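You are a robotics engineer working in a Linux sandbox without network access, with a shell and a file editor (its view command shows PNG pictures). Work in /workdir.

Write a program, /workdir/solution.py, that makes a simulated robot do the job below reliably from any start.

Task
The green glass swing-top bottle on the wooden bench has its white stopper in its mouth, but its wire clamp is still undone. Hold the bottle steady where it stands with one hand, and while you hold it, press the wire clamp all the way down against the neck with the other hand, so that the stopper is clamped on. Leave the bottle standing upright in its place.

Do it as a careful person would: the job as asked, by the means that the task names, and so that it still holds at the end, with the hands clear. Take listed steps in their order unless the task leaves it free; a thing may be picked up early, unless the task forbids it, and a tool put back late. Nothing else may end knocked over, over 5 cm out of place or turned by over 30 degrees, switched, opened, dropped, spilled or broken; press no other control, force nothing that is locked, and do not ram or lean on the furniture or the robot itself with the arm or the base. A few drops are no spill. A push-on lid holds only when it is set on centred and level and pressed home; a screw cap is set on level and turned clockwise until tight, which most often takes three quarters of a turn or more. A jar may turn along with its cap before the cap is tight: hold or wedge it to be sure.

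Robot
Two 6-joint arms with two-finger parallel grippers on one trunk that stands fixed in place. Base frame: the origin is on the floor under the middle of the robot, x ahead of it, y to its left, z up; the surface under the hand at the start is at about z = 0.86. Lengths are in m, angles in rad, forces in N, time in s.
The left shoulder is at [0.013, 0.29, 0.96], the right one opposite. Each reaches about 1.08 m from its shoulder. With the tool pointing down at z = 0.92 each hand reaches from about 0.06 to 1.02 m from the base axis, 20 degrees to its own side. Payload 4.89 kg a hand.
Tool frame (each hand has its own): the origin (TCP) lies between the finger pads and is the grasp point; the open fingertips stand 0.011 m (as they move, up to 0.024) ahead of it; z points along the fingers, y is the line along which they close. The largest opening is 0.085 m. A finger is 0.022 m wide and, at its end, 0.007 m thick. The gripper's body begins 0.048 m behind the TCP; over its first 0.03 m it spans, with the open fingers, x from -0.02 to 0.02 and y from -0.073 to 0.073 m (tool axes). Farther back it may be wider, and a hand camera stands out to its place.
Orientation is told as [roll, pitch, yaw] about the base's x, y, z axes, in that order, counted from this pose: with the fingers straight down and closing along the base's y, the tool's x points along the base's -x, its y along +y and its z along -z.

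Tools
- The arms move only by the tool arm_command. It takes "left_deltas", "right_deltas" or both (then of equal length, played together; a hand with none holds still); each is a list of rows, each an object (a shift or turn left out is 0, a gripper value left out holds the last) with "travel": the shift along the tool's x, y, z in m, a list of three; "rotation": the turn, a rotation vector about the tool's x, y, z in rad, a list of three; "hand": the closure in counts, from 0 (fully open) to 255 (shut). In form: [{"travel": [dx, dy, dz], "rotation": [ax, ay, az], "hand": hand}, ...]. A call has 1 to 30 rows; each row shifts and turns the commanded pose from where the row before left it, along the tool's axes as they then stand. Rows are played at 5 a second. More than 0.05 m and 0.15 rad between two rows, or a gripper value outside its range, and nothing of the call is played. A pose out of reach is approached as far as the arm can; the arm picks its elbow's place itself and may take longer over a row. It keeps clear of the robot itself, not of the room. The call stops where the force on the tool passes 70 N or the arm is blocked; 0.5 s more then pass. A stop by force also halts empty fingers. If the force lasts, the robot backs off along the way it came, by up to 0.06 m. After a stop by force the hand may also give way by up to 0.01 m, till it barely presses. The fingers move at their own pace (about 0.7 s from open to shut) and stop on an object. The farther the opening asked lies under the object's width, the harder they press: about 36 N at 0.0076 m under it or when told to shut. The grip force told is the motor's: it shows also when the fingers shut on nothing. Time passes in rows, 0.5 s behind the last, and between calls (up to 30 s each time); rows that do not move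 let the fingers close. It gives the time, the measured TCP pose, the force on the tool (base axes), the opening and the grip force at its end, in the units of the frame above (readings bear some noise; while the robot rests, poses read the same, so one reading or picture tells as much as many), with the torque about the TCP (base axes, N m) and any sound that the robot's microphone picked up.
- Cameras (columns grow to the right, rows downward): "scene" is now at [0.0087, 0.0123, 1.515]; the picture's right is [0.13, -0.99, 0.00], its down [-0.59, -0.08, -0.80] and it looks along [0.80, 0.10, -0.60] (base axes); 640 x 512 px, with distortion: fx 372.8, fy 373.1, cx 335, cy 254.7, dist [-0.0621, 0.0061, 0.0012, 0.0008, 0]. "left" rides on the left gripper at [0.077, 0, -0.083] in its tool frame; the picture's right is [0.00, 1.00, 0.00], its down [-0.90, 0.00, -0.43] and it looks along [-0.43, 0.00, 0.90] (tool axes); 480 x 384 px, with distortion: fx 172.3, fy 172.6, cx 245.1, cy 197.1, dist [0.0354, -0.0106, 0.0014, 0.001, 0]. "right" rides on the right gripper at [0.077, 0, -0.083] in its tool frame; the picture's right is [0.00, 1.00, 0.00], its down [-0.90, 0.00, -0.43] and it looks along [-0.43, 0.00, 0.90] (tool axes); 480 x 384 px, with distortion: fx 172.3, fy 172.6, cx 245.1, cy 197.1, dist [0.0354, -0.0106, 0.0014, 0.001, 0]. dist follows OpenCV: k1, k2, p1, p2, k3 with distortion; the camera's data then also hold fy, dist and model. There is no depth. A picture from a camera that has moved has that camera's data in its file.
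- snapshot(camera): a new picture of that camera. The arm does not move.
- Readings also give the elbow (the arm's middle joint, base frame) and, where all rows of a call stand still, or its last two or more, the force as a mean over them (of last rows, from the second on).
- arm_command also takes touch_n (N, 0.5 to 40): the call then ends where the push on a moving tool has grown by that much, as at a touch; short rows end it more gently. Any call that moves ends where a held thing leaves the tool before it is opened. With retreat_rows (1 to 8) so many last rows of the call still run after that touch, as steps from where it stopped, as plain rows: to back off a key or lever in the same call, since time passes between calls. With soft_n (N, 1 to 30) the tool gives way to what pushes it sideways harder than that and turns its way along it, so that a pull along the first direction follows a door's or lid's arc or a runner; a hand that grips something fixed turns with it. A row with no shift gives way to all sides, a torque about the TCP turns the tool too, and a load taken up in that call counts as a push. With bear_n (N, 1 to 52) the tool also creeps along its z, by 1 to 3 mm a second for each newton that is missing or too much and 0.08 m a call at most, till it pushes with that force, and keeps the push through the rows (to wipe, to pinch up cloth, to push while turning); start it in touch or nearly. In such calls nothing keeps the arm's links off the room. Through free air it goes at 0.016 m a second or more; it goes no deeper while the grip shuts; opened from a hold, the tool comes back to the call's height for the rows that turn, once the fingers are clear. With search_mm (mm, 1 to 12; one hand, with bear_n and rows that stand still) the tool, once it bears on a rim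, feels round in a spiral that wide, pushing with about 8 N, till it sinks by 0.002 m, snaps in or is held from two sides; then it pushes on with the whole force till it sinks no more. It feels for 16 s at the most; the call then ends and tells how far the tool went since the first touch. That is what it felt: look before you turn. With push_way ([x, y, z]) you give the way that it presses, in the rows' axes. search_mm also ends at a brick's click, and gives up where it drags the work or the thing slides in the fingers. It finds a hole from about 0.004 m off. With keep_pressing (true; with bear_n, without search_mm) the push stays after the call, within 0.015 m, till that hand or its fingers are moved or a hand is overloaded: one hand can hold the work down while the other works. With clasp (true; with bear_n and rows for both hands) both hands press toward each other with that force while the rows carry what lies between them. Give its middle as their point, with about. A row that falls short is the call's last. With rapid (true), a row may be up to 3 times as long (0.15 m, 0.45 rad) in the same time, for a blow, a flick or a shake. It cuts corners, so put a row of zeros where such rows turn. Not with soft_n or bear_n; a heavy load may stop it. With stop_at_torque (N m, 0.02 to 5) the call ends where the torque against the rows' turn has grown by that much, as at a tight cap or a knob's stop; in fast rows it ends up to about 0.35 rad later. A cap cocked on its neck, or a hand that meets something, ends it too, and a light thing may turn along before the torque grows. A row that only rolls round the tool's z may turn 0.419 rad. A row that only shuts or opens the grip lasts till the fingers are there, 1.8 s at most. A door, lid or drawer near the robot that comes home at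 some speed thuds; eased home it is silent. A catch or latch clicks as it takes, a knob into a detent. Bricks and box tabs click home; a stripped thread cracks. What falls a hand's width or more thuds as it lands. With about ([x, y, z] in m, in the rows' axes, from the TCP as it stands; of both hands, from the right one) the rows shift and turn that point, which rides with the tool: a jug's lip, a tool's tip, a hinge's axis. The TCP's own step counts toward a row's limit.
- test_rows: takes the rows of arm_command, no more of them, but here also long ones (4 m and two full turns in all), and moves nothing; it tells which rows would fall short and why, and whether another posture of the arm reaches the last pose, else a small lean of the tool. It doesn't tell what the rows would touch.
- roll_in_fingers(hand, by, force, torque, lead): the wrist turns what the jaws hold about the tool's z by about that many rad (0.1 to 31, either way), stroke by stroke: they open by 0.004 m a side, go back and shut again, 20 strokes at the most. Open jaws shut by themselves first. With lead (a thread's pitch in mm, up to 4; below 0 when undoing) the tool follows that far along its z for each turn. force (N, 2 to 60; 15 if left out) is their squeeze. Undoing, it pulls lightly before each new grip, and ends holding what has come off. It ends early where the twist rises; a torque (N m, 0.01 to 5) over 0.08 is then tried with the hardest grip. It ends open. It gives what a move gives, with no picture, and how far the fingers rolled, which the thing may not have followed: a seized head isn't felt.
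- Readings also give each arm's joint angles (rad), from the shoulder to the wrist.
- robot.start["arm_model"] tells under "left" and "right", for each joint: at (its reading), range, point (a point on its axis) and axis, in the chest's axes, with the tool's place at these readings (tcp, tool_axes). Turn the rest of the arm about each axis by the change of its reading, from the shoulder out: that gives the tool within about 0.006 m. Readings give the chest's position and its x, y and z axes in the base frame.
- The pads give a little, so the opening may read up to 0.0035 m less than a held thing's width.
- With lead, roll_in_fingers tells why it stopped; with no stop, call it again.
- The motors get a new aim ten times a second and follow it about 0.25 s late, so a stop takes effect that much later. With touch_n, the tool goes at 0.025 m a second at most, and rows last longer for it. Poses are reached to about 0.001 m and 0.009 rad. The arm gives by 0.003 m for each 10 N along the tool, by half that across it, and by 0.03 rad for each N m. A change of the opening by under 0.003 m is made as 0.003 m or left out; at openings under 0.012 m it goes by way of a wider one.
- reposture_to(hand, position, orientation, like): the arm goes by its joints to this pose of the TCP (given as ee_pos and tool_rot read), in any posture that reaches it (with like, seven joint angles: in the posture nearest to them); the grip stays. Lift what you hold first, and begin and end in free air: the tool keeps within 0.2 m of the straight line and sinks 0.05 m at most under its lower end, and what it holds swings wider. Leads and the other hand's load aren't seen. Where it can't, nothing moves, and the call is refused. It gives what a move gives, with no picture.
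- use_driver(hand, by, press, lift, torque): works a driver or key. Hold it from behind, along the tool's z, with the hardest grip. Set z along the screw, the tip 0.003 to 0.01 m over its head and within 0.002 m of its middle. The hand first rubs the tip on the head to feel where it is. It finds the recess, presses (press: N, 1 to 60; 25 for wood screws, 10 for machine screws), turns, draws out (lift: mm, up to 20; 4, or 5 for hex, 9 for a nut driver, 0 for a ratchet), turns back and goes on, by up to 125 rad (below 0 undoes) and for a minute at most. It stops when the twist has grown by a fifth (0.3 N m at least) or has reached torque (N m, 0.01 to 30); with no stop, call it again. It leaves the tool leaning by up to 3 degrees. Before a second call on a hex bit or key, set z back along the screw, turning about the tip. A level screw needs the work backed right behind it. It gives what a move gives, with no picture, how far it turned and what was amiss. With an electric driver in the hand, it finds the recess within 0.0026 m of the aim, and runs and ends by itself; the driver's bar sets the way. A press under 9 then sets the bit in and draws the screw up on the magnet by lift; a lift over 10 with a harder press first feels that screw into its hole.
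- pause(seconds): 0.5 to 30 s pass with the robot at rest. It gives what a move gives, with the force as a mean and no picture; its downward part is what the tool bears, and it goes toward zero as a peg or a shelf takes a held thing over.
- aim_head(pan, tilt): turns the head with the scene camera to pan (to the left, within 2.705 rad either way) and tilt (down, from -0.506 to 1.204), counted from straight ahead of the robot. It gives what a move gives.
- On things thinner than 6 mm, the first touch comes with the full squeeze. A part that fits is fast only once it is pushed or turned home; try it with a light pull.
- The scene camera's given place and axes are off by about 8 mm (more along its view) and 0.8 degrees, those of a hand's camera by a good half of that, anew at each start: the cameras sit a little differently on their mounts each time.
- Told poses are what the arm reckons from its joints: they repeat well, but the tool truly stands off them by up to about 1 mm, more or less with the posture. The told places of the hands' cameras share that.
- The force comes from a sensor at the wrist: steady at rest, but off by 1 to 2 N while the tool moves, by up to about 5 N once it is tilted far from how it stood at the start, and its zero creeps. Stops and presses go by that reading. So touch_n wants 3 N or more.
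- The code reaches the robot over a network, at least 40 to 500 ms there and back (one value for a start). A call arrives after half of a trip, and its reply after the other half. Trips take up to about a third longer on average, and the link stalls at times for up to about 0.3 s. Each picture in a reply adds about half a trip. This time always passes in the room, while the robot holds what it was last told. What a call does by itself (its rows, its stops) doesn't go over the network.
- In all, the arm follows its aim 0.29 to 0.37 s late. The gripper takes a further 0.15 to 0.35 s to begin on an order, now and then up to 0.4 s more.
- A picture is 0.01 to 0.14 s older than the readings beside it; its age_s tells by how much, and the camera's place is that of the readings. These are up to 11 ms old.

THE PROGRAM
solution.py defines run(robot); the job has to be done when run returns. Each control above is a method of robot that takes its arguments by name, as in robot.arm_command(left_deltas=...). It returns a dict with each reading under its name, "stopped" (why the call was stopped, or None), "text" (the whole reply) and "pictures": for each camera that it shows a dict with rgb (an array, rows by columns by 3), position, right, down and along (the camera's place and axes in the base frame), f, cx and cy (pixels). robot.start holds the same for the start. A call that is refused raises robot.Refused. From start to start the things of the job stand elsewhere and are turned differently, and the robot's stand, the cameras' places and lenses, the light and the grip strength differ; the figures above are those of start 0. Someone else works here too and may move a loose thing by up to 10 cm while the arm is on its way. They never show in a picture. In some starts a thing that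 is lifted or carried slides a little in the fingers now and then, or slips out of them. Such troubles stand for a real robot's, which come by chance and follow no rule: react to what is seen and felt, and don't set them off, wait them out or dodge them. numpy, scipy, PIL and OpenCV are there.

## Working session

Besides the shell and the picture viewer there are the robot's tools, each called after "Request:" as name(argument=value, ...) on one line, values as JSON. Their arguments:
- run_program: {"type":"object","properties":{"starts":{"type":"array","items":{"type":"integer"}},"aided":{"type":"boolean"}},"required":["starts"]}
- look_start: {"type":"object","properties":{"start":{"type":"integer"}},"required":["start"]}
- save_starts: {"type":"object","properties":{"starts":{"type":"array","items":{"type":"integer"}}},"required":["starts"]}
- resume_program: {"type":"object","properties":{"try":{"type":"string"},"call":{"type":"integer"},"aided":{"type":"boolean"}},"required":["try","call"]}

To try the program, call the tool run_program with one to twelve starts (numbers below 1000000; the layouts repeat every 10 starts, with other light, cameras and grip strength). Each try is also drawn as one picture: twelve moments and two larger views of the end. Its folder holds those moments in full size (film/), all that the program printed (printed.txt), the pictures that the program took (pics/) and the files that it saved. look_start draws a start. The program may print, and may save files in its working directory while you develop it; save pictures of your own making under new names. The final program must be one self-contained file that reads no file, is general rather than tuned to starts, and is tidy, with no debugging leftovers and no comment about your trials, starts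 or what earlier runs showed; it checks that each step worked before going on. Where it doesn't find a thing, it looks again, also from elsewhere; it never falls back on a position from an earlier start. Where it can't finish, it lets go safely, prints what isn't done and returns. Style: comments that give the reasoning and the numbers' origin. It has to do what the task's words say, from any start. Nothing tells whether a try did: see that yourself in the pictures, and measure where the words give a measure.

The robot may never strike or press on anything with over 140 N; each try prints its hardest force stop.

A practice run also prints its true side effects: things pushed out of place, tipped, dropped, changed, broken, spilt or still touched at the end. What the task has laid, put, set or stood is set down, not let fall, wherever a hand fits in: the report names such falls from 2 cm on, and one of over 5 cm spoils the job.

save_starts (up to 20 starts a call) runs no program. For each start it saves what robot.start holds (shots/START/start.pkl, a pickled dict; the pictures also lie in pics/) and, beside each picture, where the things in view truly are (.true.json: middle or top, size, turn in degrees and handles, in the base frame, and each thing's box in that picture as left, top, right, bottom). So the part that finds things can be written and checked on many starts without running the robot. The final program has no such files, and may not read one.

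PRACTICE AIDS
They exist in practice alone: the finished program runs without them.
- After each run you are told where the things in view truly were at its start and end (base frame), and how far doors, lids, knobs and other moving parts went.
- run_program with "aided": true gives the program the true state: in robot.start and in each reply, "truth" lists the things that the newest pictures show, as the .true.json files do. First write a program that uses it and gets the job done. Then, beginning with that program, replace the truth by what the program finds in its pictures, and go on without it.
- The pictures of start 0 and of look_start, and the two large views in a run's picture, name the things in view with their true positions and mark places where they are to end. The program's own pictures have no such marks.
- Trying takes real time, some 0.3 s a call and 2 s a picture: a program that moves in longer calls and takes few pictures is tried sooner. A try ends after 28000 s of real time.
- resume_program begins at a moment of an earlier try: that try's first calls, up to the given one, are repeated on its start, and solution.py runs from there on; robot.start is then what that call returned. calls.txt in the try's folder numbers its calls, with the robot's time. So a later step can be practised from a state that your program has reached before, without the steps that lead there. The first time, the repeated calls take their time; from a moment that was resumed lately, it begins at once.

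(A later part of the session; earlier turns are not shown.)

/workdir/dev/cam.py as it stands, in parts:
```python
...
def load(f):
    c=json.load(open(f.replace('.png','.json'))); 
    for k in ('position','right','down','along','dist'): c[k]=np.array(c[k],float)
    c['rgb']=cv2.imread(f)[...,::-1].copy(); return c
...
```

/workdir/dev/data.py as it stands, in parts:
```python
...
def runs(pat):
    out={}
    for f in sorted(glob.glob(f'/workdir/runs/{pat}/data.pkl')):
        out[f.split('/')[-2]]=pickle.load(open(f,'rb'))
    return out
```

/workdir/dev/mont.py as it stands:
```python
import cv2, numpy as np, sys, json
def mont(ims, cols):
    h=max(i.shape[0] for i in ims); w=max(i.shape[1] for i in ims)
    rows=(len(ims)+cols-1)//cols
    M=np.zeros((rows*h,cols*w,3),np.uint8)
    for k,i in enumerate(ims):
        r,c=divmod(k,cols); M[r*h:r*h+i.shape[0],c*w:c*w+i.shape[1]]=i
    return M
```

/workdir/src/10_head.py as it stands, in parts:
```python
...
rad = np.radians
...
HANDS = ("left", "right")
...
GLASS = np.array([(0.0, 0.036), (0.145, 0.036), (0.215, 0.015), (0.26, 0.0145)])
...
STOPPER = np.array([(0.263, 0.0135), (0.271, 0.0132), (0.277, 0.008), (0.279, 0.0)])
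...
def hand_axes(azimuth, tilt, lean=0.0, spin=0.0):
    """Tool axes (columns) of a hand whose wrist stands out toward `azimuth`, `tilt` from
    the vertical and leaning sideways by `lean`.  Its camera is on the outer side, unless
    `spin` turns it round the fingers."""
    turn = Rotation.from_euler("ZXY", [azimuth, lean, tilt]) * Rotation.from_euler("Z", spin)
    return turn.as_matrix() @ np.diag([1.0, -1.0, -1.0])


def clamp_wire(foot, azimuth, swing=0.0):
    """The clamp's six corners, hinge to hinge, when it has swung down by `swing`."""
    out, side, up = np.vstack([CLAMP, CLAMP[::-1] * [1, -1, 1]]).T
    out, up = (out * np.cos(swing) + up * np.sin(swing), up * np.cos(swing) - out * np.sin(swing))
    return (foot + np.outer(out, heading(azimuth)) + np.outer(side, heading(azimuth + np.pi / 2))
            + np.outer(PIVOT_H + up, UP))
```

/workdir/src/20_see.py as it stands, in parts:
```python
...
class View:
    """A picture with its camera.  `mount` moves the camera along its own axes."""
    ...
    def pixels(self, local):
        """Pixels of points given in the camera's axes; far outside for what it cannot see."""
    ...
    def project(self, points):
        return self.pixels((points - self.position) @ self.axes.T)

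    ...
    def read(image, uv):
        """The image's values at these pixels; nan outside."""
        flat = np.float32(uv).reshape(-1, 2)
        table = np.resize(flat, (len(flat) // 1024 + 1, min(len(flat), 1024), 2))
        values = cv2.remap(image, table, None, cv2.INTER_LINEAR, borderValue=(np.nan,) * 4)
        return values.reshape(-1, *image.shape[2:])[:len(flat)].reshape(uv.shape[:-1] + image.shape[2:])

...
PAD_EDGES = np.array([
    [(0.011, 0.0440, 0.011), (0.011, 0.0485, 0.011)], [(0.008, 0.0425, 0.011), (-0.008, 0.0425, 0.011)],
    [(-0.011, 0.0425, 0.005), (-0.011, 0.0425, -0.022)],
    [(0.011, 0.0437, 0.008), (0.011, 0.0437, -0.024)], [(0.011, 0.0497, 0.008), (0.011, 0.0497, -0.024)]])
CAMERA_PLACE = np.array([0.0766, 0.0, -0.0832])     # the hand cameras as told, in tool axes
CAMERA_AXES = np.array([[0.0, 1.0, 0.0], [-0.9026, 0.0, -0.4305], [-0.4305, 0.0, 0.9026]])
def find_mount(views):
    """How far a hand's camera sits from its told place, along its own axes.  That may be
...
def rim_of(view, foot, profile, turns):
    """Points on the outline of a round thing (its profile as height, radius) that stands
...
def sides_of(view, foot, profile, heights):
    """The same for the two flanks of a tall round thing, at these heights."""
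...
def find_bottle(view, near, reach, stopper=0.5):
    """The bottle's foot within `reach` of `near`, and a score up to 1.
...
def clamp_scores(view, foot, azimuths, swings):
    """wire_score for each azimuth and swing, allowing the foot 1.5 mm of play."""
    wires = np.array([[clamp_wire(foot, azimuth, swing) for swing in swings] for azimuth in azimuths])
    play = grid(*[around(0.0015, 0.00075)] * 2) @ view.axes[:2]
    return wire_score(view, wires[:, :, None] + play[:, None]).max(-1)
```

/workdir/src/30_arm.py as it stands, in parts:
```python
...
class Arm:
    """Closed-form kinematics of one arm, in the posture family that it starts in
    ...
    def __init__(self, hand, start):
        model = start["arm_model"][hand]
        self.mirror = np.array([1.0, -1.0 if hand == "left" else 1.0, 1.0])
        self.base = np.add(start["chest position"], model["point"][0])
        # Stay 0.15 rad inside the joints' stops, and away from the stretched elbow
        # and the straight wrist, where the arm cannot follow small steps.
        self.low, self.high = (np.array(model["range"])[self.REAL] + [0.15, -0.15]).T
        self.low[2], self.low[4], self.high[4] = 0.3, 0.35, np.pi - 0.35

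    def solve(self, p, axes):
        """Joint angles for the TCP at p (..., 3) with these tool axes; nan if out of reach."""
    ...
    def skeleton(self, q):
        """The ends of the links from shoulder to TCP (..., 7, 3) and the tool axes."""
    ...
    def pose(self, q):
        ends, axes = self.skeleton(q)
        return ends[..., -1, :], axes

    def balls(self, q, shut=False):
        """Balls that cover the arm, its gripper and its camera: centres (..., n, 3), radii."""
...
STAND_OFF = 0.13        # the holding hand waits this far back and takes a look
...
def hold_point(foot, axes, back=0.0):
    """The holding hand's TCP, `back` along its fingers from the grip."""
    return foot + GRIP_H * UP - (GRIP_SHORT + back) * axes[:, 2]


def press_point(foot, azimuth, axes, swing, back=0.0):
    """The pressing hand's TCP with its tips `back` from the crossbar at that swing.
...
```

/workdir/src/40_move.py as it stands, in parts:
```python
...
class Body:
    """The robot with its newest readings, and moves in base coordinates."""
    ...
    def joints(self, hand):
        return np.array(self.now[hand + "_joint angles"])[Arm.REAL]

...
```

View /workdir/start0/pics/000_scene.png

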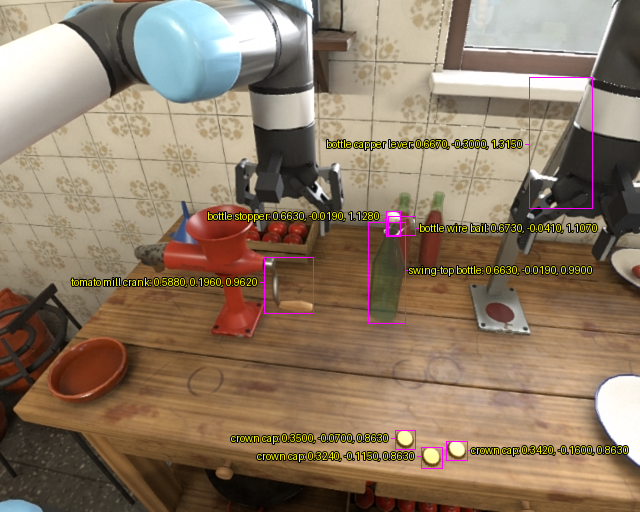

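View /workdir/runs/005_start14/film.png

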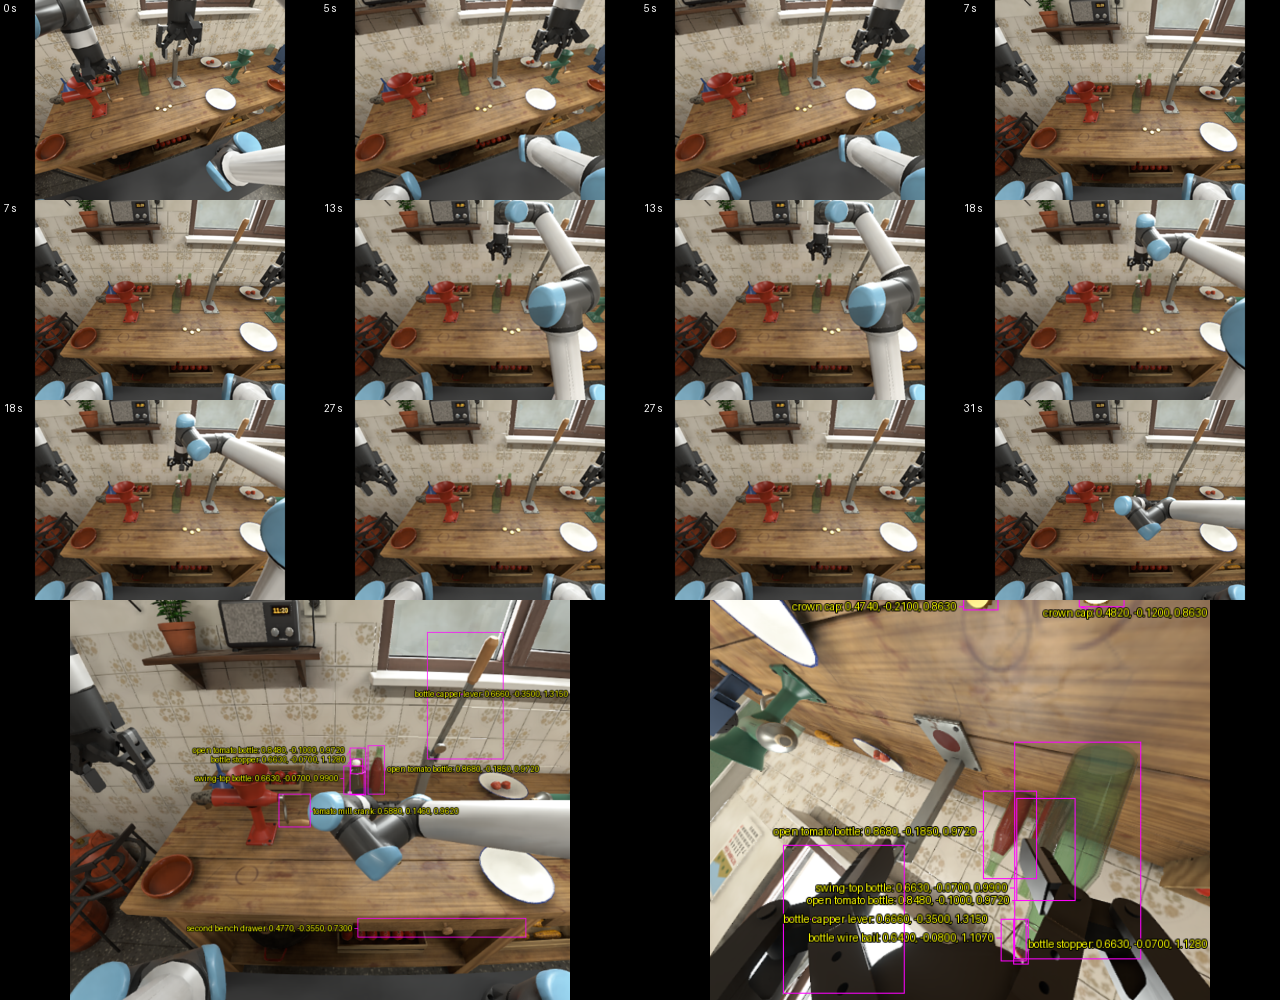

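```bash
cd /workdir; cat > dev/exp4.py <<'E'
def run(robot):
    np.set_printoptions(precision=3,suppress=True)
    s=robot.start
    print(s['text'][:1500]); print(list(s))
E
cat src/10_head.py src/20_see.py src/30_arm.py src/40_move.py dev/exp4.py > solution.py
```

```text
(no output)
```

Request:
resume_program(try="005_start14", call=16, aided=true)

```text
start 14: the program ran to its end; ended at 31 s after 0 calls; force stops 0; side effects: none; picture: runs/006_start14/film.png
truly, at the start (base frame, m): swing-top bottle middle [0.663, -0.07, 0.99], turned 114.0 degrees; bottle wire bail middle [0.64, -0.08, 1.107], turned to 80.0 degrees (shut 0.0, open 80.0); tomato mill crank middle [0.588, 0.146, 0.962], turned to 0.0 degrees (shut 0.0, open 360.0); bottle stopper middle [0.663, -0.07, 1.128], turned to 0.0 degrees (shut 0.0, open 115.0); bottle capper lever middle [0.666, -0.35, 1.315], turned to 0.0 degrees (shut 0.0, open 73.0); crown cap middle [0.482, -0.12, 0.863], turned 140.0 degrees
truly, at the end (base frame, m): swing-top bottle middle [0.663, -0.07, 0.99], turned 114.0 degrees; bottle wire bail middle [0.64, -0.08, 1.107], turned to 80.0 degrees (shut 0.0, open 80.0); bottle stopper middle [0.663, -0.07, 1.128], turned to 0.0 degrees (shut 0.0, open 115.0); crown cap middle [0.482, -0.12, 0.863], turned 140.0 degrees; crown cap middle [0.456, -0.165, 0.863], turned 117.0 degrees; crown cap middle [0.474, -0.21, 0.863], turned 169.0 degrees; tomato mill crank middle [0.588, 0.146, 0.962], turned to 0.0 degrees (shut 0.0, open 360.0); open tomato bottle middle [0.848, -0.1, 0.972], turned 90.0 degrees; bottle capper lever middle [0.666, -0.35, 1.315], turned to 0.0 degrees (shut 0.0, open 73.0); open tomato bottle middle [0.868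, -0.185, 0.972], turned 90.0 degrees; second bench drawer middle [0.477, -0.355, 0.73], slid to 0.0 (shut 0.0, open 0.328)
truly, parts that move: bottle wire bail turns from 0 (shut) to 80 (open) degrees: 80 at the start, 80 to 80 on the way, 80 at the end; tomato mill crank turns from 0 (shut) to 360 (open) degrees: 0 at the start, 0 to 0 on the way, 0 at the end; bottle stopper turns from 0 (shut) to 115 (open) degrees: 0 at the start, 0 to 0 on the way, 0 at the end; bottle capper lever turns from 0 (shut) to 73 (open) degrees: 0 at the start, 0 to 0 on the way, 0 at the end; radio tuning knob turns from 0 (shut) to 270 (open) degrees: 0 at the start, 0 to 0 on the way, 0 at the end; second bench drawer slides from 0 (shut) to 328 (open) mm: 0 at the start, 0 to 0 on the way, 0 at the end
t: 31.4
left_ee_pos: [0.2998, 0.3597, 1.2997]
left_tool_rot: [0.0, -0.002, 0.002]
left_force: [0.3, -0.1, 0.3]
left_moment: [0.02, 0.04, 0.01]
left_width: 0.0851
left_grip_force: 0.1
left_joint angles: [-0.325, -0.541, 0.0, 1.524, 0.984, 1.571, -0.323]
left_elbow: [-0.1451, 0.3431, 1.324]
right_ee_pos: [0.5151, -0.1347, 1.0598]
right_tool_rot: [-0.71, -0.78, 0.171]
right_force: [-2.9, -1.2, 1.5]
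right_moment: [0.22, -0.12, 0.41]
right_width: 0.0851
right_grip_force: 0.0
right_joint angles: [0.684, 0.173, 0.0, 1.976, 2.41, 2.55, 0.677]
right_elbow: [0.112, -0.368, 1.3791]
right hand out of reach, approached as far as the arm can: row 14 (row 14: the arm would meet the robot's body; short by 0.009 m and 0.035 rad)
right joints allow a turn about the tool's z of: [0.0, -2.443]
chest position: [0.0, 0.0001, 0.96]
chest axes: [[1.0, 0.0001, -0.0001], [-0.0001, 1.0, -0.0001], [0.0001, 0.0001, 1.0]]
head pan, tilt: [0.0, 0.702]
['stopped', 'text', 't', 'left_ee_pos', 'left_tool_rot', 'left_force', 'left_moment', 'left_width', 'left_grip_force', 'left_joint angles', 'left_elbow', 'right_ee_pos', 'right_tool_rot', 'right_force', 'right_moment', 'right_width', 'right_grip_force', 'right_joint angles', 'right_elbow', 'right hand out of reach, approached as far as the arm can', "right joints allow a turn about the tool's z of", 'chest position', 'chest axes', 'head pan, tilt', 'truth', 'pictures', 'arm_model']
```

```bash
cd /workdir; cat > dev/t_self.py <<'E'
import pickle,sys
sys.path.insert(0,'dev')
exec(open('src/10_head.py').read()); exec(open('src/30_arm.py').read())
np.set_printoptions(precision=3,suppress=True,linewidth=200)
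s=pickle.load(open('shots/14/start.pkl','rb'))
print(s['arm_model']['right']['range'])
A=Arm('right',s)
q=np.array([0.684, 0.173, 1.976, 2.41, 2.55, 0.677])
ends,ax=A.skeleton(q); print(ends); print(ax)
c,r=A.balls(q); 
D=np.linalg.norm(c[:,None]-c[None],axis=-1)-r[:,None]-r[None]
print(len(r)); print(D[:13,17:].min(0)); print(D[:13,17:].argmin(0))
foot=np.array([.663,-.07,.86]); mill=np.array([.588,.146+.038+.07,.86])
for az in (140,152,165,180,200):
  ha=hand_axes(rad(az),rad(70)); q=A.solve(hold_point(foot,ha,STAND_OFF),ha); print(az,q)
  if not np.isnan(q).any():
    c,r=A.balls(q);D=np.linalg.norm(c[:,None]-c[None],axis=-1)-r[:,None]-r[None]; print(D[:13,17:].min(0))
E
python dev/t_self.py
```

```text
[[-2.96706, 2.96706], [-1.65806, 1.95477], [0.0, 0.0], [0.03491, 2.86234], [-1.15192, 4.76475], [-2.96706, 2.96706], [-3.05433, 3.05433]]
[[-0.027 -0.313  0.96 ]
 [ 0.029 -0.267  1.379]
 [ 0.112 -0.368  1.379]
 [ 0.367 -0.161  1.164]
 [ 0.286 -0.062  1.164]
 [ 0.361 -0.001  1.19 ]
 [ 0.515 -0.135  1.06 ]]
[[-0.7    0.324  0.636]
 [-0.12   0.825 -0.552]
 [-0.704 -0.463 -0.539]]
37
[0.038 0.047 0.066 0.092 0.105 0.088 0.078 0.074 0.078 0.161 0.175 0.191 0.202 0.066 0.086 0.12  0.138 0.093 0.099 0.103]
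[12 12 12 12 12 12 12 12 12 12 12 12 12 12 12 12 12 12 12 12]
140 [0.844 0.564 1.599 2.241 2.791 1.488]
[0.037 0.048 0.068 0.095 0.11  0.089 0.074 0.065 0.064 0.143 0.154 0.168 0.178 0.049 0.065 0.098 0.115 0.076 0.116 0.132]
152 [0.827 0.532 1.817 2.954 2.712 0.92 ]
[0.042 0.044 0.058 0.079 0.094 0.074 0.06  0.054 0.055 0.139 0.153 0.169 0.18  0.041 0.063 0.098 0.117 0.07  0.094 0.106]
165 [0.77  0.483 1.998 3.436 2.509 0.519]
[0.045 0.041 0.048 0.066 0.079 0.062 0.052 0.05  0.057 0.143 0.16  0.178 0.191 0.052 0.077 0.113 0.133 0.075 0.086 0.096]
180 [0.633 0.397 2.198 3.742 2.16  0.246]
[0.047 0.039 0.043 0.058 0.067 0.058 0.056 0.063 0.078 0.164 0.185 0.206 0.22  0.085 0.113 0.15  0.169 0.1   0.1   0.109]
200 [ 0.315  0.295  2.393  3.909  1.539 -0.012]
[0.048 0.038 0.04  0.054 0.049 0.061 0.077 0.098 0.123 0.205 0.233 0.259 0.276 0.151 0.182 0.22  0.24  0.151 0.14  0.149]
```

```bash
cd /workdir; cat > dev/exp4.py <<'E'
import pickle,re
def run(robot):
    np.set_printoptions(precision=3,suppress=True)
    B=Body(robot); out=[]
    rng=np.random.default_rng(0)
    for n in range(160):
        hand=HANDS[n%2]; arm=B.arms[hand]
        while True:
            foot=np.array([rng.uniform(.45,.8),rng.uniform(-.12,.17),.86])
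            if n%4<3:
                ha=hand_axes(rad(rng.uniform(90,270)),rad(rng.uniform(55,75))); p=hold_point(foot,ha,rng.uniform(0,.13))
            else:
                az=rad(rng.uniform(100,320)); ha=hand_axes(az,rad(rng.uniform(10,30)),rad(rng.uniform(-40,40)),rad(rng.choice([0,25,-25,155,-155,180]))); p=press_point(foot,az,ha,0)
            goal=arm.solve(p,ha)
            if not np.isnan(goal).any(): break
        qs=np.linspace(B.joints(hand),goal,31)[1:]
        P,Ax=arm.pose(qs); rows=[]; p,axes=B.pose(hand)
        for a,b in zip(P,Ax):
            rows.append({"travel": (axes.T @ (a - p)).tolist(),"rotation": Rotation.from_matrix(axes.T @ b).as_rotvec().tolist()}); p,axes=a,b
        try: r=robot.test_rows(**{hand+'_deltas':rows})
        except robot.Refused as e: print('ref',e); continue
        out.append((hand,qs,r['text']))
        if n<6: print(hand,goal,r['text'][:400],list(r))
    pickle.dump(out,open('self.pkl','wb'))
E
cat src/10_head.py src/20_see.py src/30_arm.py src/40_move.py dev/exp4.py > solution.py
```

```text
(no output)
```

Request:
resume_program(try="005_start14", call=15, aided=true)

```text
start 14: the program ran to its end; ended at 67 s after 160 calls; force stops 0; side effects: none; picture: runs/007_start14/film.png
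truly, at the start (base frame, m): swing-top bottle middle [0.663, -0.07, 0.99], turned 114.0 degrees; bottle wire bail middle [0.64, -0.08, 1.107], turned to 80.0 degrees (shut 0.0, open 80.0); tomato mill crank middle [0.588, 0.146, 0.962], turned to 0.0 degrees (shut 0.0, open 360.0); bottle stopper middle [0.663, -0.07, 1.128], turned to 0.0 degrees (shut 0.0, open 115.0); bottle capper lever middle [0.666, -0.35, 1.315], turned to 0.0 degrees (shut 0.0, open 73.0); crown cap middle [0.482, -0.12, 0.863], turned 140.0 degrees
truly, at the end (base frame, m): swing-top bottle middle [0.663, -0.07, 0.99], turned 114.0 degrees; bottle wire bail middle [0.64, -0.08, 1.107], turned to 80.0 degrees (shut 0.0, open 80.0); bottle capper lever middle [0.666, -0.35, 1.315], turned to 0.0 degrees (shut 0.0, open 73.0)
truly, parts that move: bottle wire bail turns from 0 (shut) to 80 (open) degrees: 80 at the start, 80 to 80 on the way, 80 at the end; tomato mill crank turns from 0 (shut) to 360 (open) degrees: 0 at the start, 0 to 0 on the way, 0 at the end; bottle stopper turns from 0 (shut) to 115 (open) degrees: 0 at the start, 0 to 0 on the way, 0 at the end; bottle capper lever turns from 0 (shut) to 73 (open) degrees: 0 at the start, 0 to 0 on the way, 0 at the end; radio tuning knob turns from 0 (shut) to 270 (open) degrees: 0 at the start, 0 to 0 on the way, 0 at the end
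left [ 0.072  0.376  1.741  2.397  0.633 -1.228] every row is in reach ['stopped', 'text', 'every row is in reach', 'truth', 'pictures']
right [ 0.25   0.496  1.921  3.521  1.143 -0.205] every row is in reach ['stopped', 'text', 'every row is in reach', 'truth', 'pictures']
left [0.672 0.185 2.389 3.471 2.251 0.465] every row is in reach ['stopped', 'text', 'every row is in reach', 'truth', 'pictures']
right [ 0.235 -0.327  2.004  2.043  1.34   1.772] every row is in reach ['stopped', 'text', 'every row is in reach', 'truth', 'pictures']
left [0.516 0.682 1.613 3.139 2.542 0.633] every row is in reach ['stopped', 'text', 'every row is in reach', 'truth', 'pictures']
right [ 0.115  0.309  2.391  3.772  1.048 -0.266] every row is in reach ['stopped', 'text', 'every row is in reach', 'truth', 'pictures']
```

```bash
cd /workdir; cat > dev/t_self2.py <<'E'
import pickle,sys,re
exec(open('src/10_head.py').read()); exec(open('src/30_arm.py').read())
np.set_printoptions(precision=2,suppress=True,linewidth=200)
s=pickle.load(open('shots/14/start.pkl','rb'))
out=pickle.load(open('runs/007_start14/self.pkl','rb'))
good=[]
for hand,qs,text in out:
    A=Arm(hand,s); c,r=A.balls(qs)
    D=np.linalg.norm(c[:,:13,None]-c[:,None,17:],axis=-1)-r[:13,None]-r[None,17:]
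    if 'every row' in text: good.append((D.min(1).min(0),qs[-1])); continue
    print(hand,qs[-1],text[:330])
    k=int(re.search(r'row (\d+)|rows (\d+)',text).group(0).split()[1])-1
    print('   first',k,qs[k],(D[k].min(0)*1000).round())
print(len(good)); print((np.min([g[0] for g in good],0)*1000).round())
print(np.min([g[1] for g in good],0),np.max([g[1] for g in good],0))
E
python dev/t_self2.py
```

```text
left [1.06 0.48 1.74 2.66 2.58 1.06] left hand would fall short: row 30 (row 30: the arm would meet the robot's body; short by 0.02 m and 0.035 rad; no clear posture reaches the last pose from here; it does with the tool turned by [-0.122, -0.035, -0.227] rad about the base axes)
   first 29 [1.06 0.48 1.74 2.66 2.58 1.06] [ 40.  46.  63.  87. 100.  83.  72.  69.  73.  61.  82. 117. 135. 157. 171. 187. 199.  88. 117. 130.]
left [0.98 0.65 1.58 2.39 2.78 1.4 ] left hand would fall short: row 25, 26, 27, 28, 29, 30 (row 25: the arm would meet the robot's body; short by 0.02 m and 0.052 rad; no clear posture reaches the last pose from here; it does with the tool turned by [-0.157, 0.122, -0.175] rad about the base axes)
   first 24 [0.76 0.45 1.57 2.16 2.57 1.11] [ 37.  49.  69.  96. 109.  92.  80.  75.  77.  61.  80. 114. 132. 161. 174. 188. 199.  91. 117. 128.]
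left [0.83 0.8  1.16 2.01 2.63 1.51] left hand would fall short: row 30 (row 30: the arm would meet the robot's body; short by 0.008 m and 0.017 rad; no clear posture reaches the last pose from here; it does with the tool turned by [-0.105, -0.087, -0.227] rad about the base axes)
   first 29 [0.83 0.8  1.16 2.01 2.63 1.51] [ 37.  49.  70.  98. 112.  93.  80.  73.  74.  62.  79. 112. 129. 153. 165. 180. 190.  87. 129. 145.]
left [1.16 0.33 1.92 2.58 2.64 1.19] left hand would fall short: row 28, 29, 30 (row 28: the arm would meet the robot's body; short by 0.015 m and 0.035 rad; no clear posture reaches the last pose from here; it does with the tool turned by [-0.122, -0.035, -0.227] rad about the base axes)
   first 27 [1.06 0.27 1.89 2.47 2.57 1.09] [ 39.  47.  66.  91. 104.  87.  76.  72.  76.  63.  84. 118. 136. 160. 174. 190. 201.  91. 119. 132.]
left [0.83 0.77 1.32 2.69 2.57 0.89] left hand would fall short: row 30 (row 30: the arm would meet the robot's body; short by 0.018 m and 0.035 rad; no clear posture reaches the last pose from here; it does with the tool turned by [-0.105, -0.052, -0.227] rad about the base axes)
   first 29 [0.83 0.77 1.32 2.69 2.57 0.89] [ 40.  46.  62.  86.  99.  82.  72.  69.  73.  61.  82. 118. 136. 158. 173. 189. 200.  89. 109. 120.]
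left [0.94 0.63 1.57 2.24 2.77 1.53] left hand would fall short: row 25, 26, 27, 28, 29, 30 (row 25: the arm would meet the robot's body; short by 0.015 m and 0.035 rad; no clear posture reaches the last pose from here; it does with the tool turned by [-0.157, 0.122, -0.175] rad about the base axes)
   first 24 [0.73 0.43 1.56 2.03 2.57 1.22] [ 37.  49.  70.  98. 111.  93.  81.  75.  77.  61.  79. 113. 131. 160. 173. 187. 198.  91. 120. 133.]
right [0.92 0.62 1.57 2.75 2.65 0.95] right hand would fall short: row 28, 29, 30 (row 28: the arm would meet the robot's body; short by 0.025 m and 0.052 rad; no clear posture reaches the last pose from here; it does with the tool turned by [0.0, 0.192, -0.175] rad about the base axes)
   first 27 [0.84 0.55 1.57 2.64 2.58 0.87] [ 40.  46.  63.  87. 100.  84.  73.  69.  73. 158. 172. 188. 200.  60.  81. 116. 135.  89. 107. 117.]
right [0.88 0.94 0.94 2.12 2.69 1.3 ] right hand would fall short: row 27, 28, 29, 30 (row 27: the arm would meet the robot's body; short by 0.028 m and 0.052 rad; no clear posture reaches the last pose from here; it does with the tool turned by [0.14, 0.227, 0.0] rad about the base axes)
   first 26 [0.76 0.79 0.99 2.01 2.58 1.14] [ 37.  49.  70.  98. 111.  94.  81.  75.  76. 160. 172. 186. 197.  59.  77. 111. 129.  90. 115. 126.]
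right [0.94 0.93 1.29 3.15 2.69 0.59] right hand would fall short: row 30 (row 30: the arm would meet the robot's body; short by 0.004 m and 0.0 rad; no clear posture reaches the last pose from here; it does with the tool turned by [0.07, 0.262, 0.0] rad about the base axes)
   first 29 [0.94 0.93 1.29 3.15 2.69 0.59] [ 43.  43.  54.  74.  89.  69.  55.  49.  52. 135. 150. 166. 178.  40.  63.  99. 117.  67.  77.  84.]
left [0.72 0.82 1.13 2.15 2.71 1.35] left hand would fall short: row 26, 27, 28, 29, 30 (row 26: the arm would meet the robot's body; short by 0.005 m and 0.017 rad; no clear posture reaches the last pose from here; it does with the tool turned by [-0.192, 0.087, -0.175] rad about the base axes)
   first 25 [0.58 0.64 1.18 2.   2.56 1.12] [ 36.  49.  71.  98. 111.  94.  82.  76.  78.  61.  80. 114. 131. 161. 174. 189. 199.  92. 117. 127.]
150
[ 36.  37.  36.  43.  29.  50.  42.  35.  39.  53.  67.  93. 106.  30.  56.  92. 112.  51.  69.  67.]
[-0.18 -0.33  0.4   0.54  0.38 -2.82] [1.05 1.1  2.66 4.2  2.78 2.83]
```

```bash
cd /workdir; python - <<'E'
import re
p='src/30_arm.py'; s=open(p).read()
s=s.replace("""        # Stay 0.15 rad inside the joints' stops, and away from the stretched elbow
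        # and the straight wrist, where the arm cannot follow small steps.
        self.low, self.high = (np.array(model["range"])[self.REAL] + [0.15, -0.15]).T
        self.low[2], self.low[4], self.high[4] = 0.3, 0.35, np.pi - 0.35
""","""        # Stay 0.15 rad inside the joints' stops, and away from the stretched elbow and the
        # straight wrist, where the arm cannot follow small steps.  With the wrist folded
        # back past 2.55 rad, test_rows tells that the arm would meet itself.
        self.low, self.high = (np.array(model["range"])[self.REAL] + [0.15, -0.15]).T
        self.low[2], self.low[4], self.high[4] = 0.3, 0.35, 2.5
""")
open(p,'w').write(s)
E
cat > dev/t_find.py <<'E'
import sys,time; sys.path.insert(0,'dev')
from mont import *; from data import *
for f in ('10_head','20_see'): exec(open(f'src/{f}.py').read())
np.set_printoptions(precision=1,suppress=True,linewidth=200)
R=runs('004_*'); R.update(runs('005_*'))
rng=np.random.default_rng(0)
for n,r in R.items():
    M={h:find_mount([View(r['start']['pictures'][h])]+[View(d['pic']) for d in r['data'] if d['cam']==h and d['tag']=='park']) for h in HANDS}
    line=[]
    for d in r['data']:
        if d['tag'] in('park','x'): continue
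        b=d['truth']['swing-top bottle']; foot=np.array(b['centre'][:2]+[.86])
        v=View(d['pic'],M[d['cam']] if d['cam']!='scene' else (0,0,0))
        t=time.time()
        share=0 if d['tag'][0] in 'HF' else .5
        reach={'scene':.15,'A':.05}.get(d['tag'],.03)
        f,s=find_bottle(v,foot+rng.uniform(-.5,.5,3)*reach,reach,share)
        line.append(f"{d['tag']}{((f-foot)[:2]*1000)} {s:.2f}")
    print(n[4:],' '.join(line),flush=True)
E
python dev/t_find.py
```

```text
start0 scene[ 4.9 -2.5] 0.62 A[ 0.2 -2. ] 0.50
start1 scene[22.1 16.3] 0.44
start18 scene[-0.6  4.1] 0.66 A[-0.3 -2.5] 0.42 B[-1.5 -1.5] 0.53 C[-0.6 -0.1] 0.46 C2[ 0. -1.] 0.46 H1[ 0.6 -2.5] 0.62 H2[ 0.8 -1.9] 0.66 H3[ 0.3 -1.3] 0.52 D[ 2.4 -0.9] 0.58 E[2.3 0.7] 0.55 E2[ 2.1 -2. ] 0.57 F[ 0.2 -2.4] 0.62
start2 scene[0.6 0. ] 0.65 A[ 0.2 -0.9] 0.43 B[-1.3 -2. ] 0.53 C[-1.  -0.7] 0.45 C2[0.4 0.7] 0.49 H1[-0.3 -0.1] 0.61 H2[ 1.2 -0.6] 0.60 H3[ 0.7 -2.2] 0.49 D[-2.1 -2.2] 0.65 E[-2.5 -0.8] 0.57 E2[-2.2 -2.2] 0.65 F[-1.   0.1] 0.59
start3 scene[-11.9 -15. ] 0.48 A[ 0.4 -1.4] 0.56
start4 scene[ -3.  -11.6] 0.61
start5 scene[-9.7  6.3] 0.34 A[-1.6  0.4] 0.59 B[-0.8  1.3] 0.60 C[-1.4  2.1] 0.56 C2[-1.6 -0.4] 0.55 H1[1.6 2.7] 0.67 H2[1.4 1.5] 0.65 H3[1.7 2.1] 0.46 D[-3.   0.9] 0.47 E[-0.3 -0.5] 0.42 E2[-2.8  1.2] 0.47 F[1.  2.3] 0.68
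start6 scene[-15.7  -2.8] 0.72 A[ 0.9 -1.2] 0.57 B[ 0.3 -1.7] 0.62 C[ 2.3 -0.6] 0.58 C2[ 0.9 -0.6] 0.59 H1[ 6.1 -0.5] 0.67 H2[4.7 0.4] 0.66 H3[ 6.4 -0.5] 0.57 D[-1.5 -0.6] 0.66 E[-2.6 -0.7] 0.62 E2[-1.  -1.8] 0.66 F[ 5.6 -0.7] 0.65
start7 scene[-8.3  7.5] 0.46
start9 scene[-26.2  -2.1] 0.37 A[-1.7  0.7] 0.55 B[-2.3  0.6] 0.62 C[-1.9  2. ] 0.59 C2[-2.5  0.1] 0.54 H1[0.8 0.4] 0.63 H2[ 1.1 -0.4] 0.68 H3[-0.4 -3.8] 0.46 D[ 0.3 -0.7] 0.50 E[1. 0.] 0.49 E2[ 0.6 -0.9] 0.50 F[0.6 0.6] 0.63
start10 scene[ 1.9 -4.6] 0.55 A[ 1.1 -0.2] 0.57 B[ 0.2 -0. ] 0.62 C[0.8 1.6] 0.57 C2[1.3 0.9] 0.61 H1[ 1.9 -0.7] 0.68 H2[0.6 0.3] 0.69 H3[ 3.2 -1. ] 0.48
start11 scene[-5.6  9.2] 0.41 A[-0.5 -0.3] 0.58 B[0.3 0. ] 0.56 C[0.7 0.6] 0.59 C2[ 0.7 -0.4] 0.52 H1[ 2.  -0.8] 0.66 H2[ 1.3 -0.4] 0.66 H3[-1.8 -1.5] 0.51 D[-1.1 -2. ] 0.38 E[ 0.7 -1.5] 0.17 E2[-1.  -1.8] 0.38 F[ 2.4 -0.2] 0.67
start13 scene[10.3 10.7] 0.48 A[-5.  -1.3] 0.56 B[-2.4 -3. ] 0.58 C[-3.5  0.9] 0.56 C2[-3.8  0.7] 0.49 H1[ 0.9 -0.7] 0.70 H2[ 1.1 -1.7] 0.64 H3[0.7 4.3] 0.46 D[-7.2  3.1] 0.62 E[-7.5  2.9] 0.35 E2[-7.3  3.2] 0.60 F[ 0.5 -1. ] 0.70
start14 scene[-24.3  -7.7] 0.55 A[ 0.6 -1.1] 0.47 B[ 1.5 -0.5] 0.55 C[3.  0.4] 0.56 C2[0.7 1.8] 0.59
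start17 scene[-8.3 -2.4] 0.41 A[ 0.1 -0.8] 0.56 B[ 0.4 -2. ] 0.55 C[ 1.1 -0.9] 0.55 C2[-1.8 -0.5] 0.58 H1[1.9 5.1] 0.68 H2[0.9 4.1] 0.64 H3[-0.3  3.9] 0.56 D[-3.7 -4.2] 0.45 E[3.9 0.5] 0.23 E2[-0.1  0.4] 0.45 F[1.3 4.8] 0.68
start19 scene[-7.7  4. ] 0.34 A[-1.8 -2.3] 0.52 B[-2.4 -2. ] 0.58 C[-1.6 -0.5] 0.58 C2[ 0.4 -0.3] 0.57 H1[ 0.4 -0. ] 0.62 H2[ 0.5 -0.3] 0.66 H3[0.9 3.1] 0.53 D[ 0.9 -1.4] 0.55 E[ 1.3 -2.7] 0.61 E2[ 0.5 -0.4] 0.56 F[ 0.4 -1.1] 0.63
```

```bash
cd /workdir; cat > dev/t_find2.py <<'E'
import sys,time; sys.path.insert(0,'dev')
from mont import *; from data import *
for f in ('10_head','20_see'): exec(open(f'src/{f}.py').read())
np.set_printoptions(precision=1,suppress=True,linewidth=200)
R=runs('004_*'); R.update(runs('005_*'))
rng=np.random.default_rng(0); ims=[]
for n,r in R.items():
    M={h:find_mount([View(r['start']['pictures'][h])]+[View(d['pic']) for d in r['data'] if d['cam']==h and d['tag']=='park']) for h in HANDS}
    line=[]
    for d in r['data']:
        if d['tag'] not in('A','B','C','C2','D'): continue
        b=d['truth']['swing-top bottle']; foot=np.array(b['centre'][:2]+[.86]); az=rad(b['yaw']+90)
        v=View(d['pic'],M[d['cam']])
        f,s=find_bottle(v,foot,.012,1); g,s2=find_bottle(v,foot,.012,0)
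        azs=rad(np.arange(0,360,3)); t=time.time()
        sc=clamp_scores(v,f,azs,[0])[:,0]; t=time.time()-t; k=sc.argmax(); far=np.abs((azs-azs[k]+np.pi)%(2*np.pi)-np.pi)>.4
        line.append(f"{d['tag']}{d['cam'][0]}{((f-foot)[:2]*1000)}{((g-foot)[:2]*1000)} az{np.degrees((azs[k]-az+np.pi)%(2*np.pi)-np.pi):.0f} {sc[k]:.2f}/{sc[far].max():.2f}")
        if d['tag']=='D':
            im=cv2.resize(d['pic']['rgb'],None,fx=3,fy=3,interpolation=cv2.INTER_CUBIC)
            P=np.vstack([rim_of(v,foot,STOPPER,rad(np.arange(0,360,22.5)))[0],clamp_wire(foot,az),sides_of(v,foot,GLASS,np.linspace(0,.2,9))[0]])
            for u in v.project(P): cv2.circle(im,tuple(int(x) for x in (u+.5)*3),2,(255,0,255),-1)
            e=((np.vstack([PAD_EDGES, PAD_EDGES * [1, -1, 1]]) - CAMERA_PLACE) @ CAMERA_AXES.T-M[d['cam']]).reshape(-1,3)
            for u in v.pixels(e): cv2.circle(im,tuple(int(x) for x in (u+.5)*3),2,(0,255,255),-1)
            im=im[450:950,450:1000].copy(); cv2.putText(im,n,(5,20),0,.6,(255,255,0),2); ims.append(im)
    print(n[4:],M['left']*1000,M['right']*1000,' | '.join(line),flush=True)
cv2.imwrite('view/D.png',mont(ims,3)[...,::-1])
E
python dev/t_find2.py
```

```text
start0 [-3.1  3.9  1.8] [ 0.4 -4.9  2. ] Al[-1.  -1.5][ 5.3 -2.7] az0 0.45/0.15
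start1 [ 3.5 -1.1 -2.5] [0.6 0.1 3.4] 
start18 [-0.7  4.3 -3.2] [3.2 2.4 4.2] Al[-1.1 -1.5][11.3 -3.6] az-2 0.44/0.18 | Bl[-0.5 -0.8][-5.5 -1.4] az-5 0.44/0.17 | Cl[-0.8 -0.9][-0.1 -0.3] az-2 0.38/0.22 | C2l[-2.4 -0.1][5.2 0.7] az-2 0.55/0.20 | Dr[ 2.4 -2.2][2.2 0.1] az-1 0.44/0.22
start2 [-3.1 -2.3 -8.1] [-1.4 -3.   2.2] Al[-0.1 -1. ][ 9.7 -3.2] az2 0.47/0.19 | Bl[ 0.6 -1.6][-4.6 -1.9] az-4 0.51/0.20 | Cl[ 1.4 -0. ][-2.3  1.2] az-7 0.37/0.21 | C2l[0.1 0.6][6.4 3.8] az-1 0.60/0.24 | Dr[-2.5 -4.4][-0.5  1.4] az-4 0.39/0.24
start3 [-3.5 -0.8  6.7] [-1.1  3.6  7. ] Al[ 0.1 -1.5][10.1 -1.6] az1 0.47/0.22
start4 [3.7 0.6 3.4] [ 0.8  5.9 -1.1] 
start5 [ 0.6 -0.7 -1. ] [-3.3 -1.6  4.2] Al[-1.5  1.3][-4.  -1.6] az-1 0.43/0.24 | Bl[-0.1 -0.4][-4.9  1.3] az2 0.52/0.23 | Cl[0.7 0.5][-1.9  3.5] az2 0.53/0.23 | C2l[-1.5  0.6][-3.6 -1.4] az2 0.62/0.24 | Dl[-2.3  0.3][11.6 -4.2] az-1 0.43/0.23
start6 [-1.  -5.9  2. ] [3.2 4.1 4. ] Al[ 0.6 -1. ][ 0.8 -6.7] az1 0.48/0.21 | Bl[1.1 0.1][-0.9 -1.8] az-2 0.54/0.25 | Cl[ 2.5 -1.2][ 2.  -0.2] az-2 0.46/0.21 | C2l[-1.9 -0.4][3.3 0.4] az1 0.50/0.21 | Dr[-3.4 -3.1][-1.9 -0.7] az-3 0.31/0.21
start7 [ 3.6  2.5 -5.3] [ 0.8 -1.3  6.8] 
start9 [-1.4  1.4 -7.5] [ 2.2 -0.9  9.5] Al[-2.8 -0.1][7.8 0. ] az0 0.46/0.18 | Bl[-1.1  0. ][-4.7  0.5] az3 0.55/0.19 | Cl[-3.4  0.6][-2.   2.1] az0 0.39/0.17 | C2l[-2.9  0.5][7.2 5.5] az0 0.65/0.19 | Dl[-1.6 -0.8][  8.3 -13.2] az0 0.53/0.27
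start10 [-2.6 -2.5 -2.3] [-1.  -4.8  8. ] Al[0.8 0.3][9.1 3.4] az0 0.47/0.16 | Bl[ 1.4 -1. ][-0.2 -0.1] az-3 0.44/0.14 | Cl[0.4 0.2][0.8 1.7] az3 0.40/0.15 | C2l[ 1.1 -0.2][2.8 2.8] az0 0.52/0.20
start11 [-1.  -2.2  6.4] [ 2.7 -0.5  8.3] Al[-1.5  0.1][11.7 -0.9] az2 0.51/0.19 | Bl[-0.5 -0.1][ 4.  -2.4] az-1 0.39/0.18 | Cl[-1.1  0.1][3.6 2.3] az-1 0.46/0.21 | C2l[-0.8 -1. ][ 3.3 -6.9] az-1 0.37/0.20 | Dl[-2.1 -2.3][17.8 -0.9] az-5 0.44/0.20
start13 [ 0.6  0.4 -4.5] [ 0.4 -0.2 -3.8] Al[-5.5 -0.7][ 1.5 -2.5] az-2 0.36/0.19 | Bl[-2.2 -0.9][-4.8 -7. ] az4 0.48/0.16 | Cl[-3.8 -0.4][-3.4  1. ] az1 0.38/0.19 | C2l[-2.3  0.8][-4.2  1. ] az1 0.42/0.16 | Dl[-8.   3.9][-6.9  2.4] az-5 0.32/0.24
start14 [ 5.  -6.9  2.5] [ 6.  -1.4 -0.8] Ar[ 0.6 -0.6][ 2.4 -5.5] az-3 0.40/0.21 | Br[1.1 1.4][ 1.3 -1.5] az3 0.46/0.17 | Cr[1.4 0.1][ 8.1 -0.6] az0 0.53/0.20 | C2r[0.2 1.9][1.1 1.9] az0 0.53/0.15
start17 [-0.8 -0.7  0.4] [ 2.5 -3.1 -1.9] Al[-0.1 -0.7][ 2.1 -1.6] az0 0.52/0.24 | Bl[ 0.4 -2.3][ 1.2 -1.7] az-6 0.57/0.23 | Cl[ 1.4 -1.9][-0.4  1.8] az-6 0.46/0.22 | C2l[ 1.1 -0.7][4.2 6.2] az0 0.64/0.25 | Dl[-3.4 -4.1][2.  3.2] az-84 0.40/0.38
start19 [2.6 0.4 7.7] [ 4.  -4.7  4.7] Al[-2.  -1.7][ 4.  -4.7] az0 0.49/0.20 | Bl[-1.6 -1. ][-6.2 -4.2] az3 0.52/0.17 | Cl[ 0.1 -0.8][-3.1  2.6] az3 0.47/0.18 | C2l[-0.9 -0.2][7.1 2.5] az0 0.52/0.23 | Dl[-0.9 -1.5][12.5 -7.2] az-3 0.52/0.24
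```

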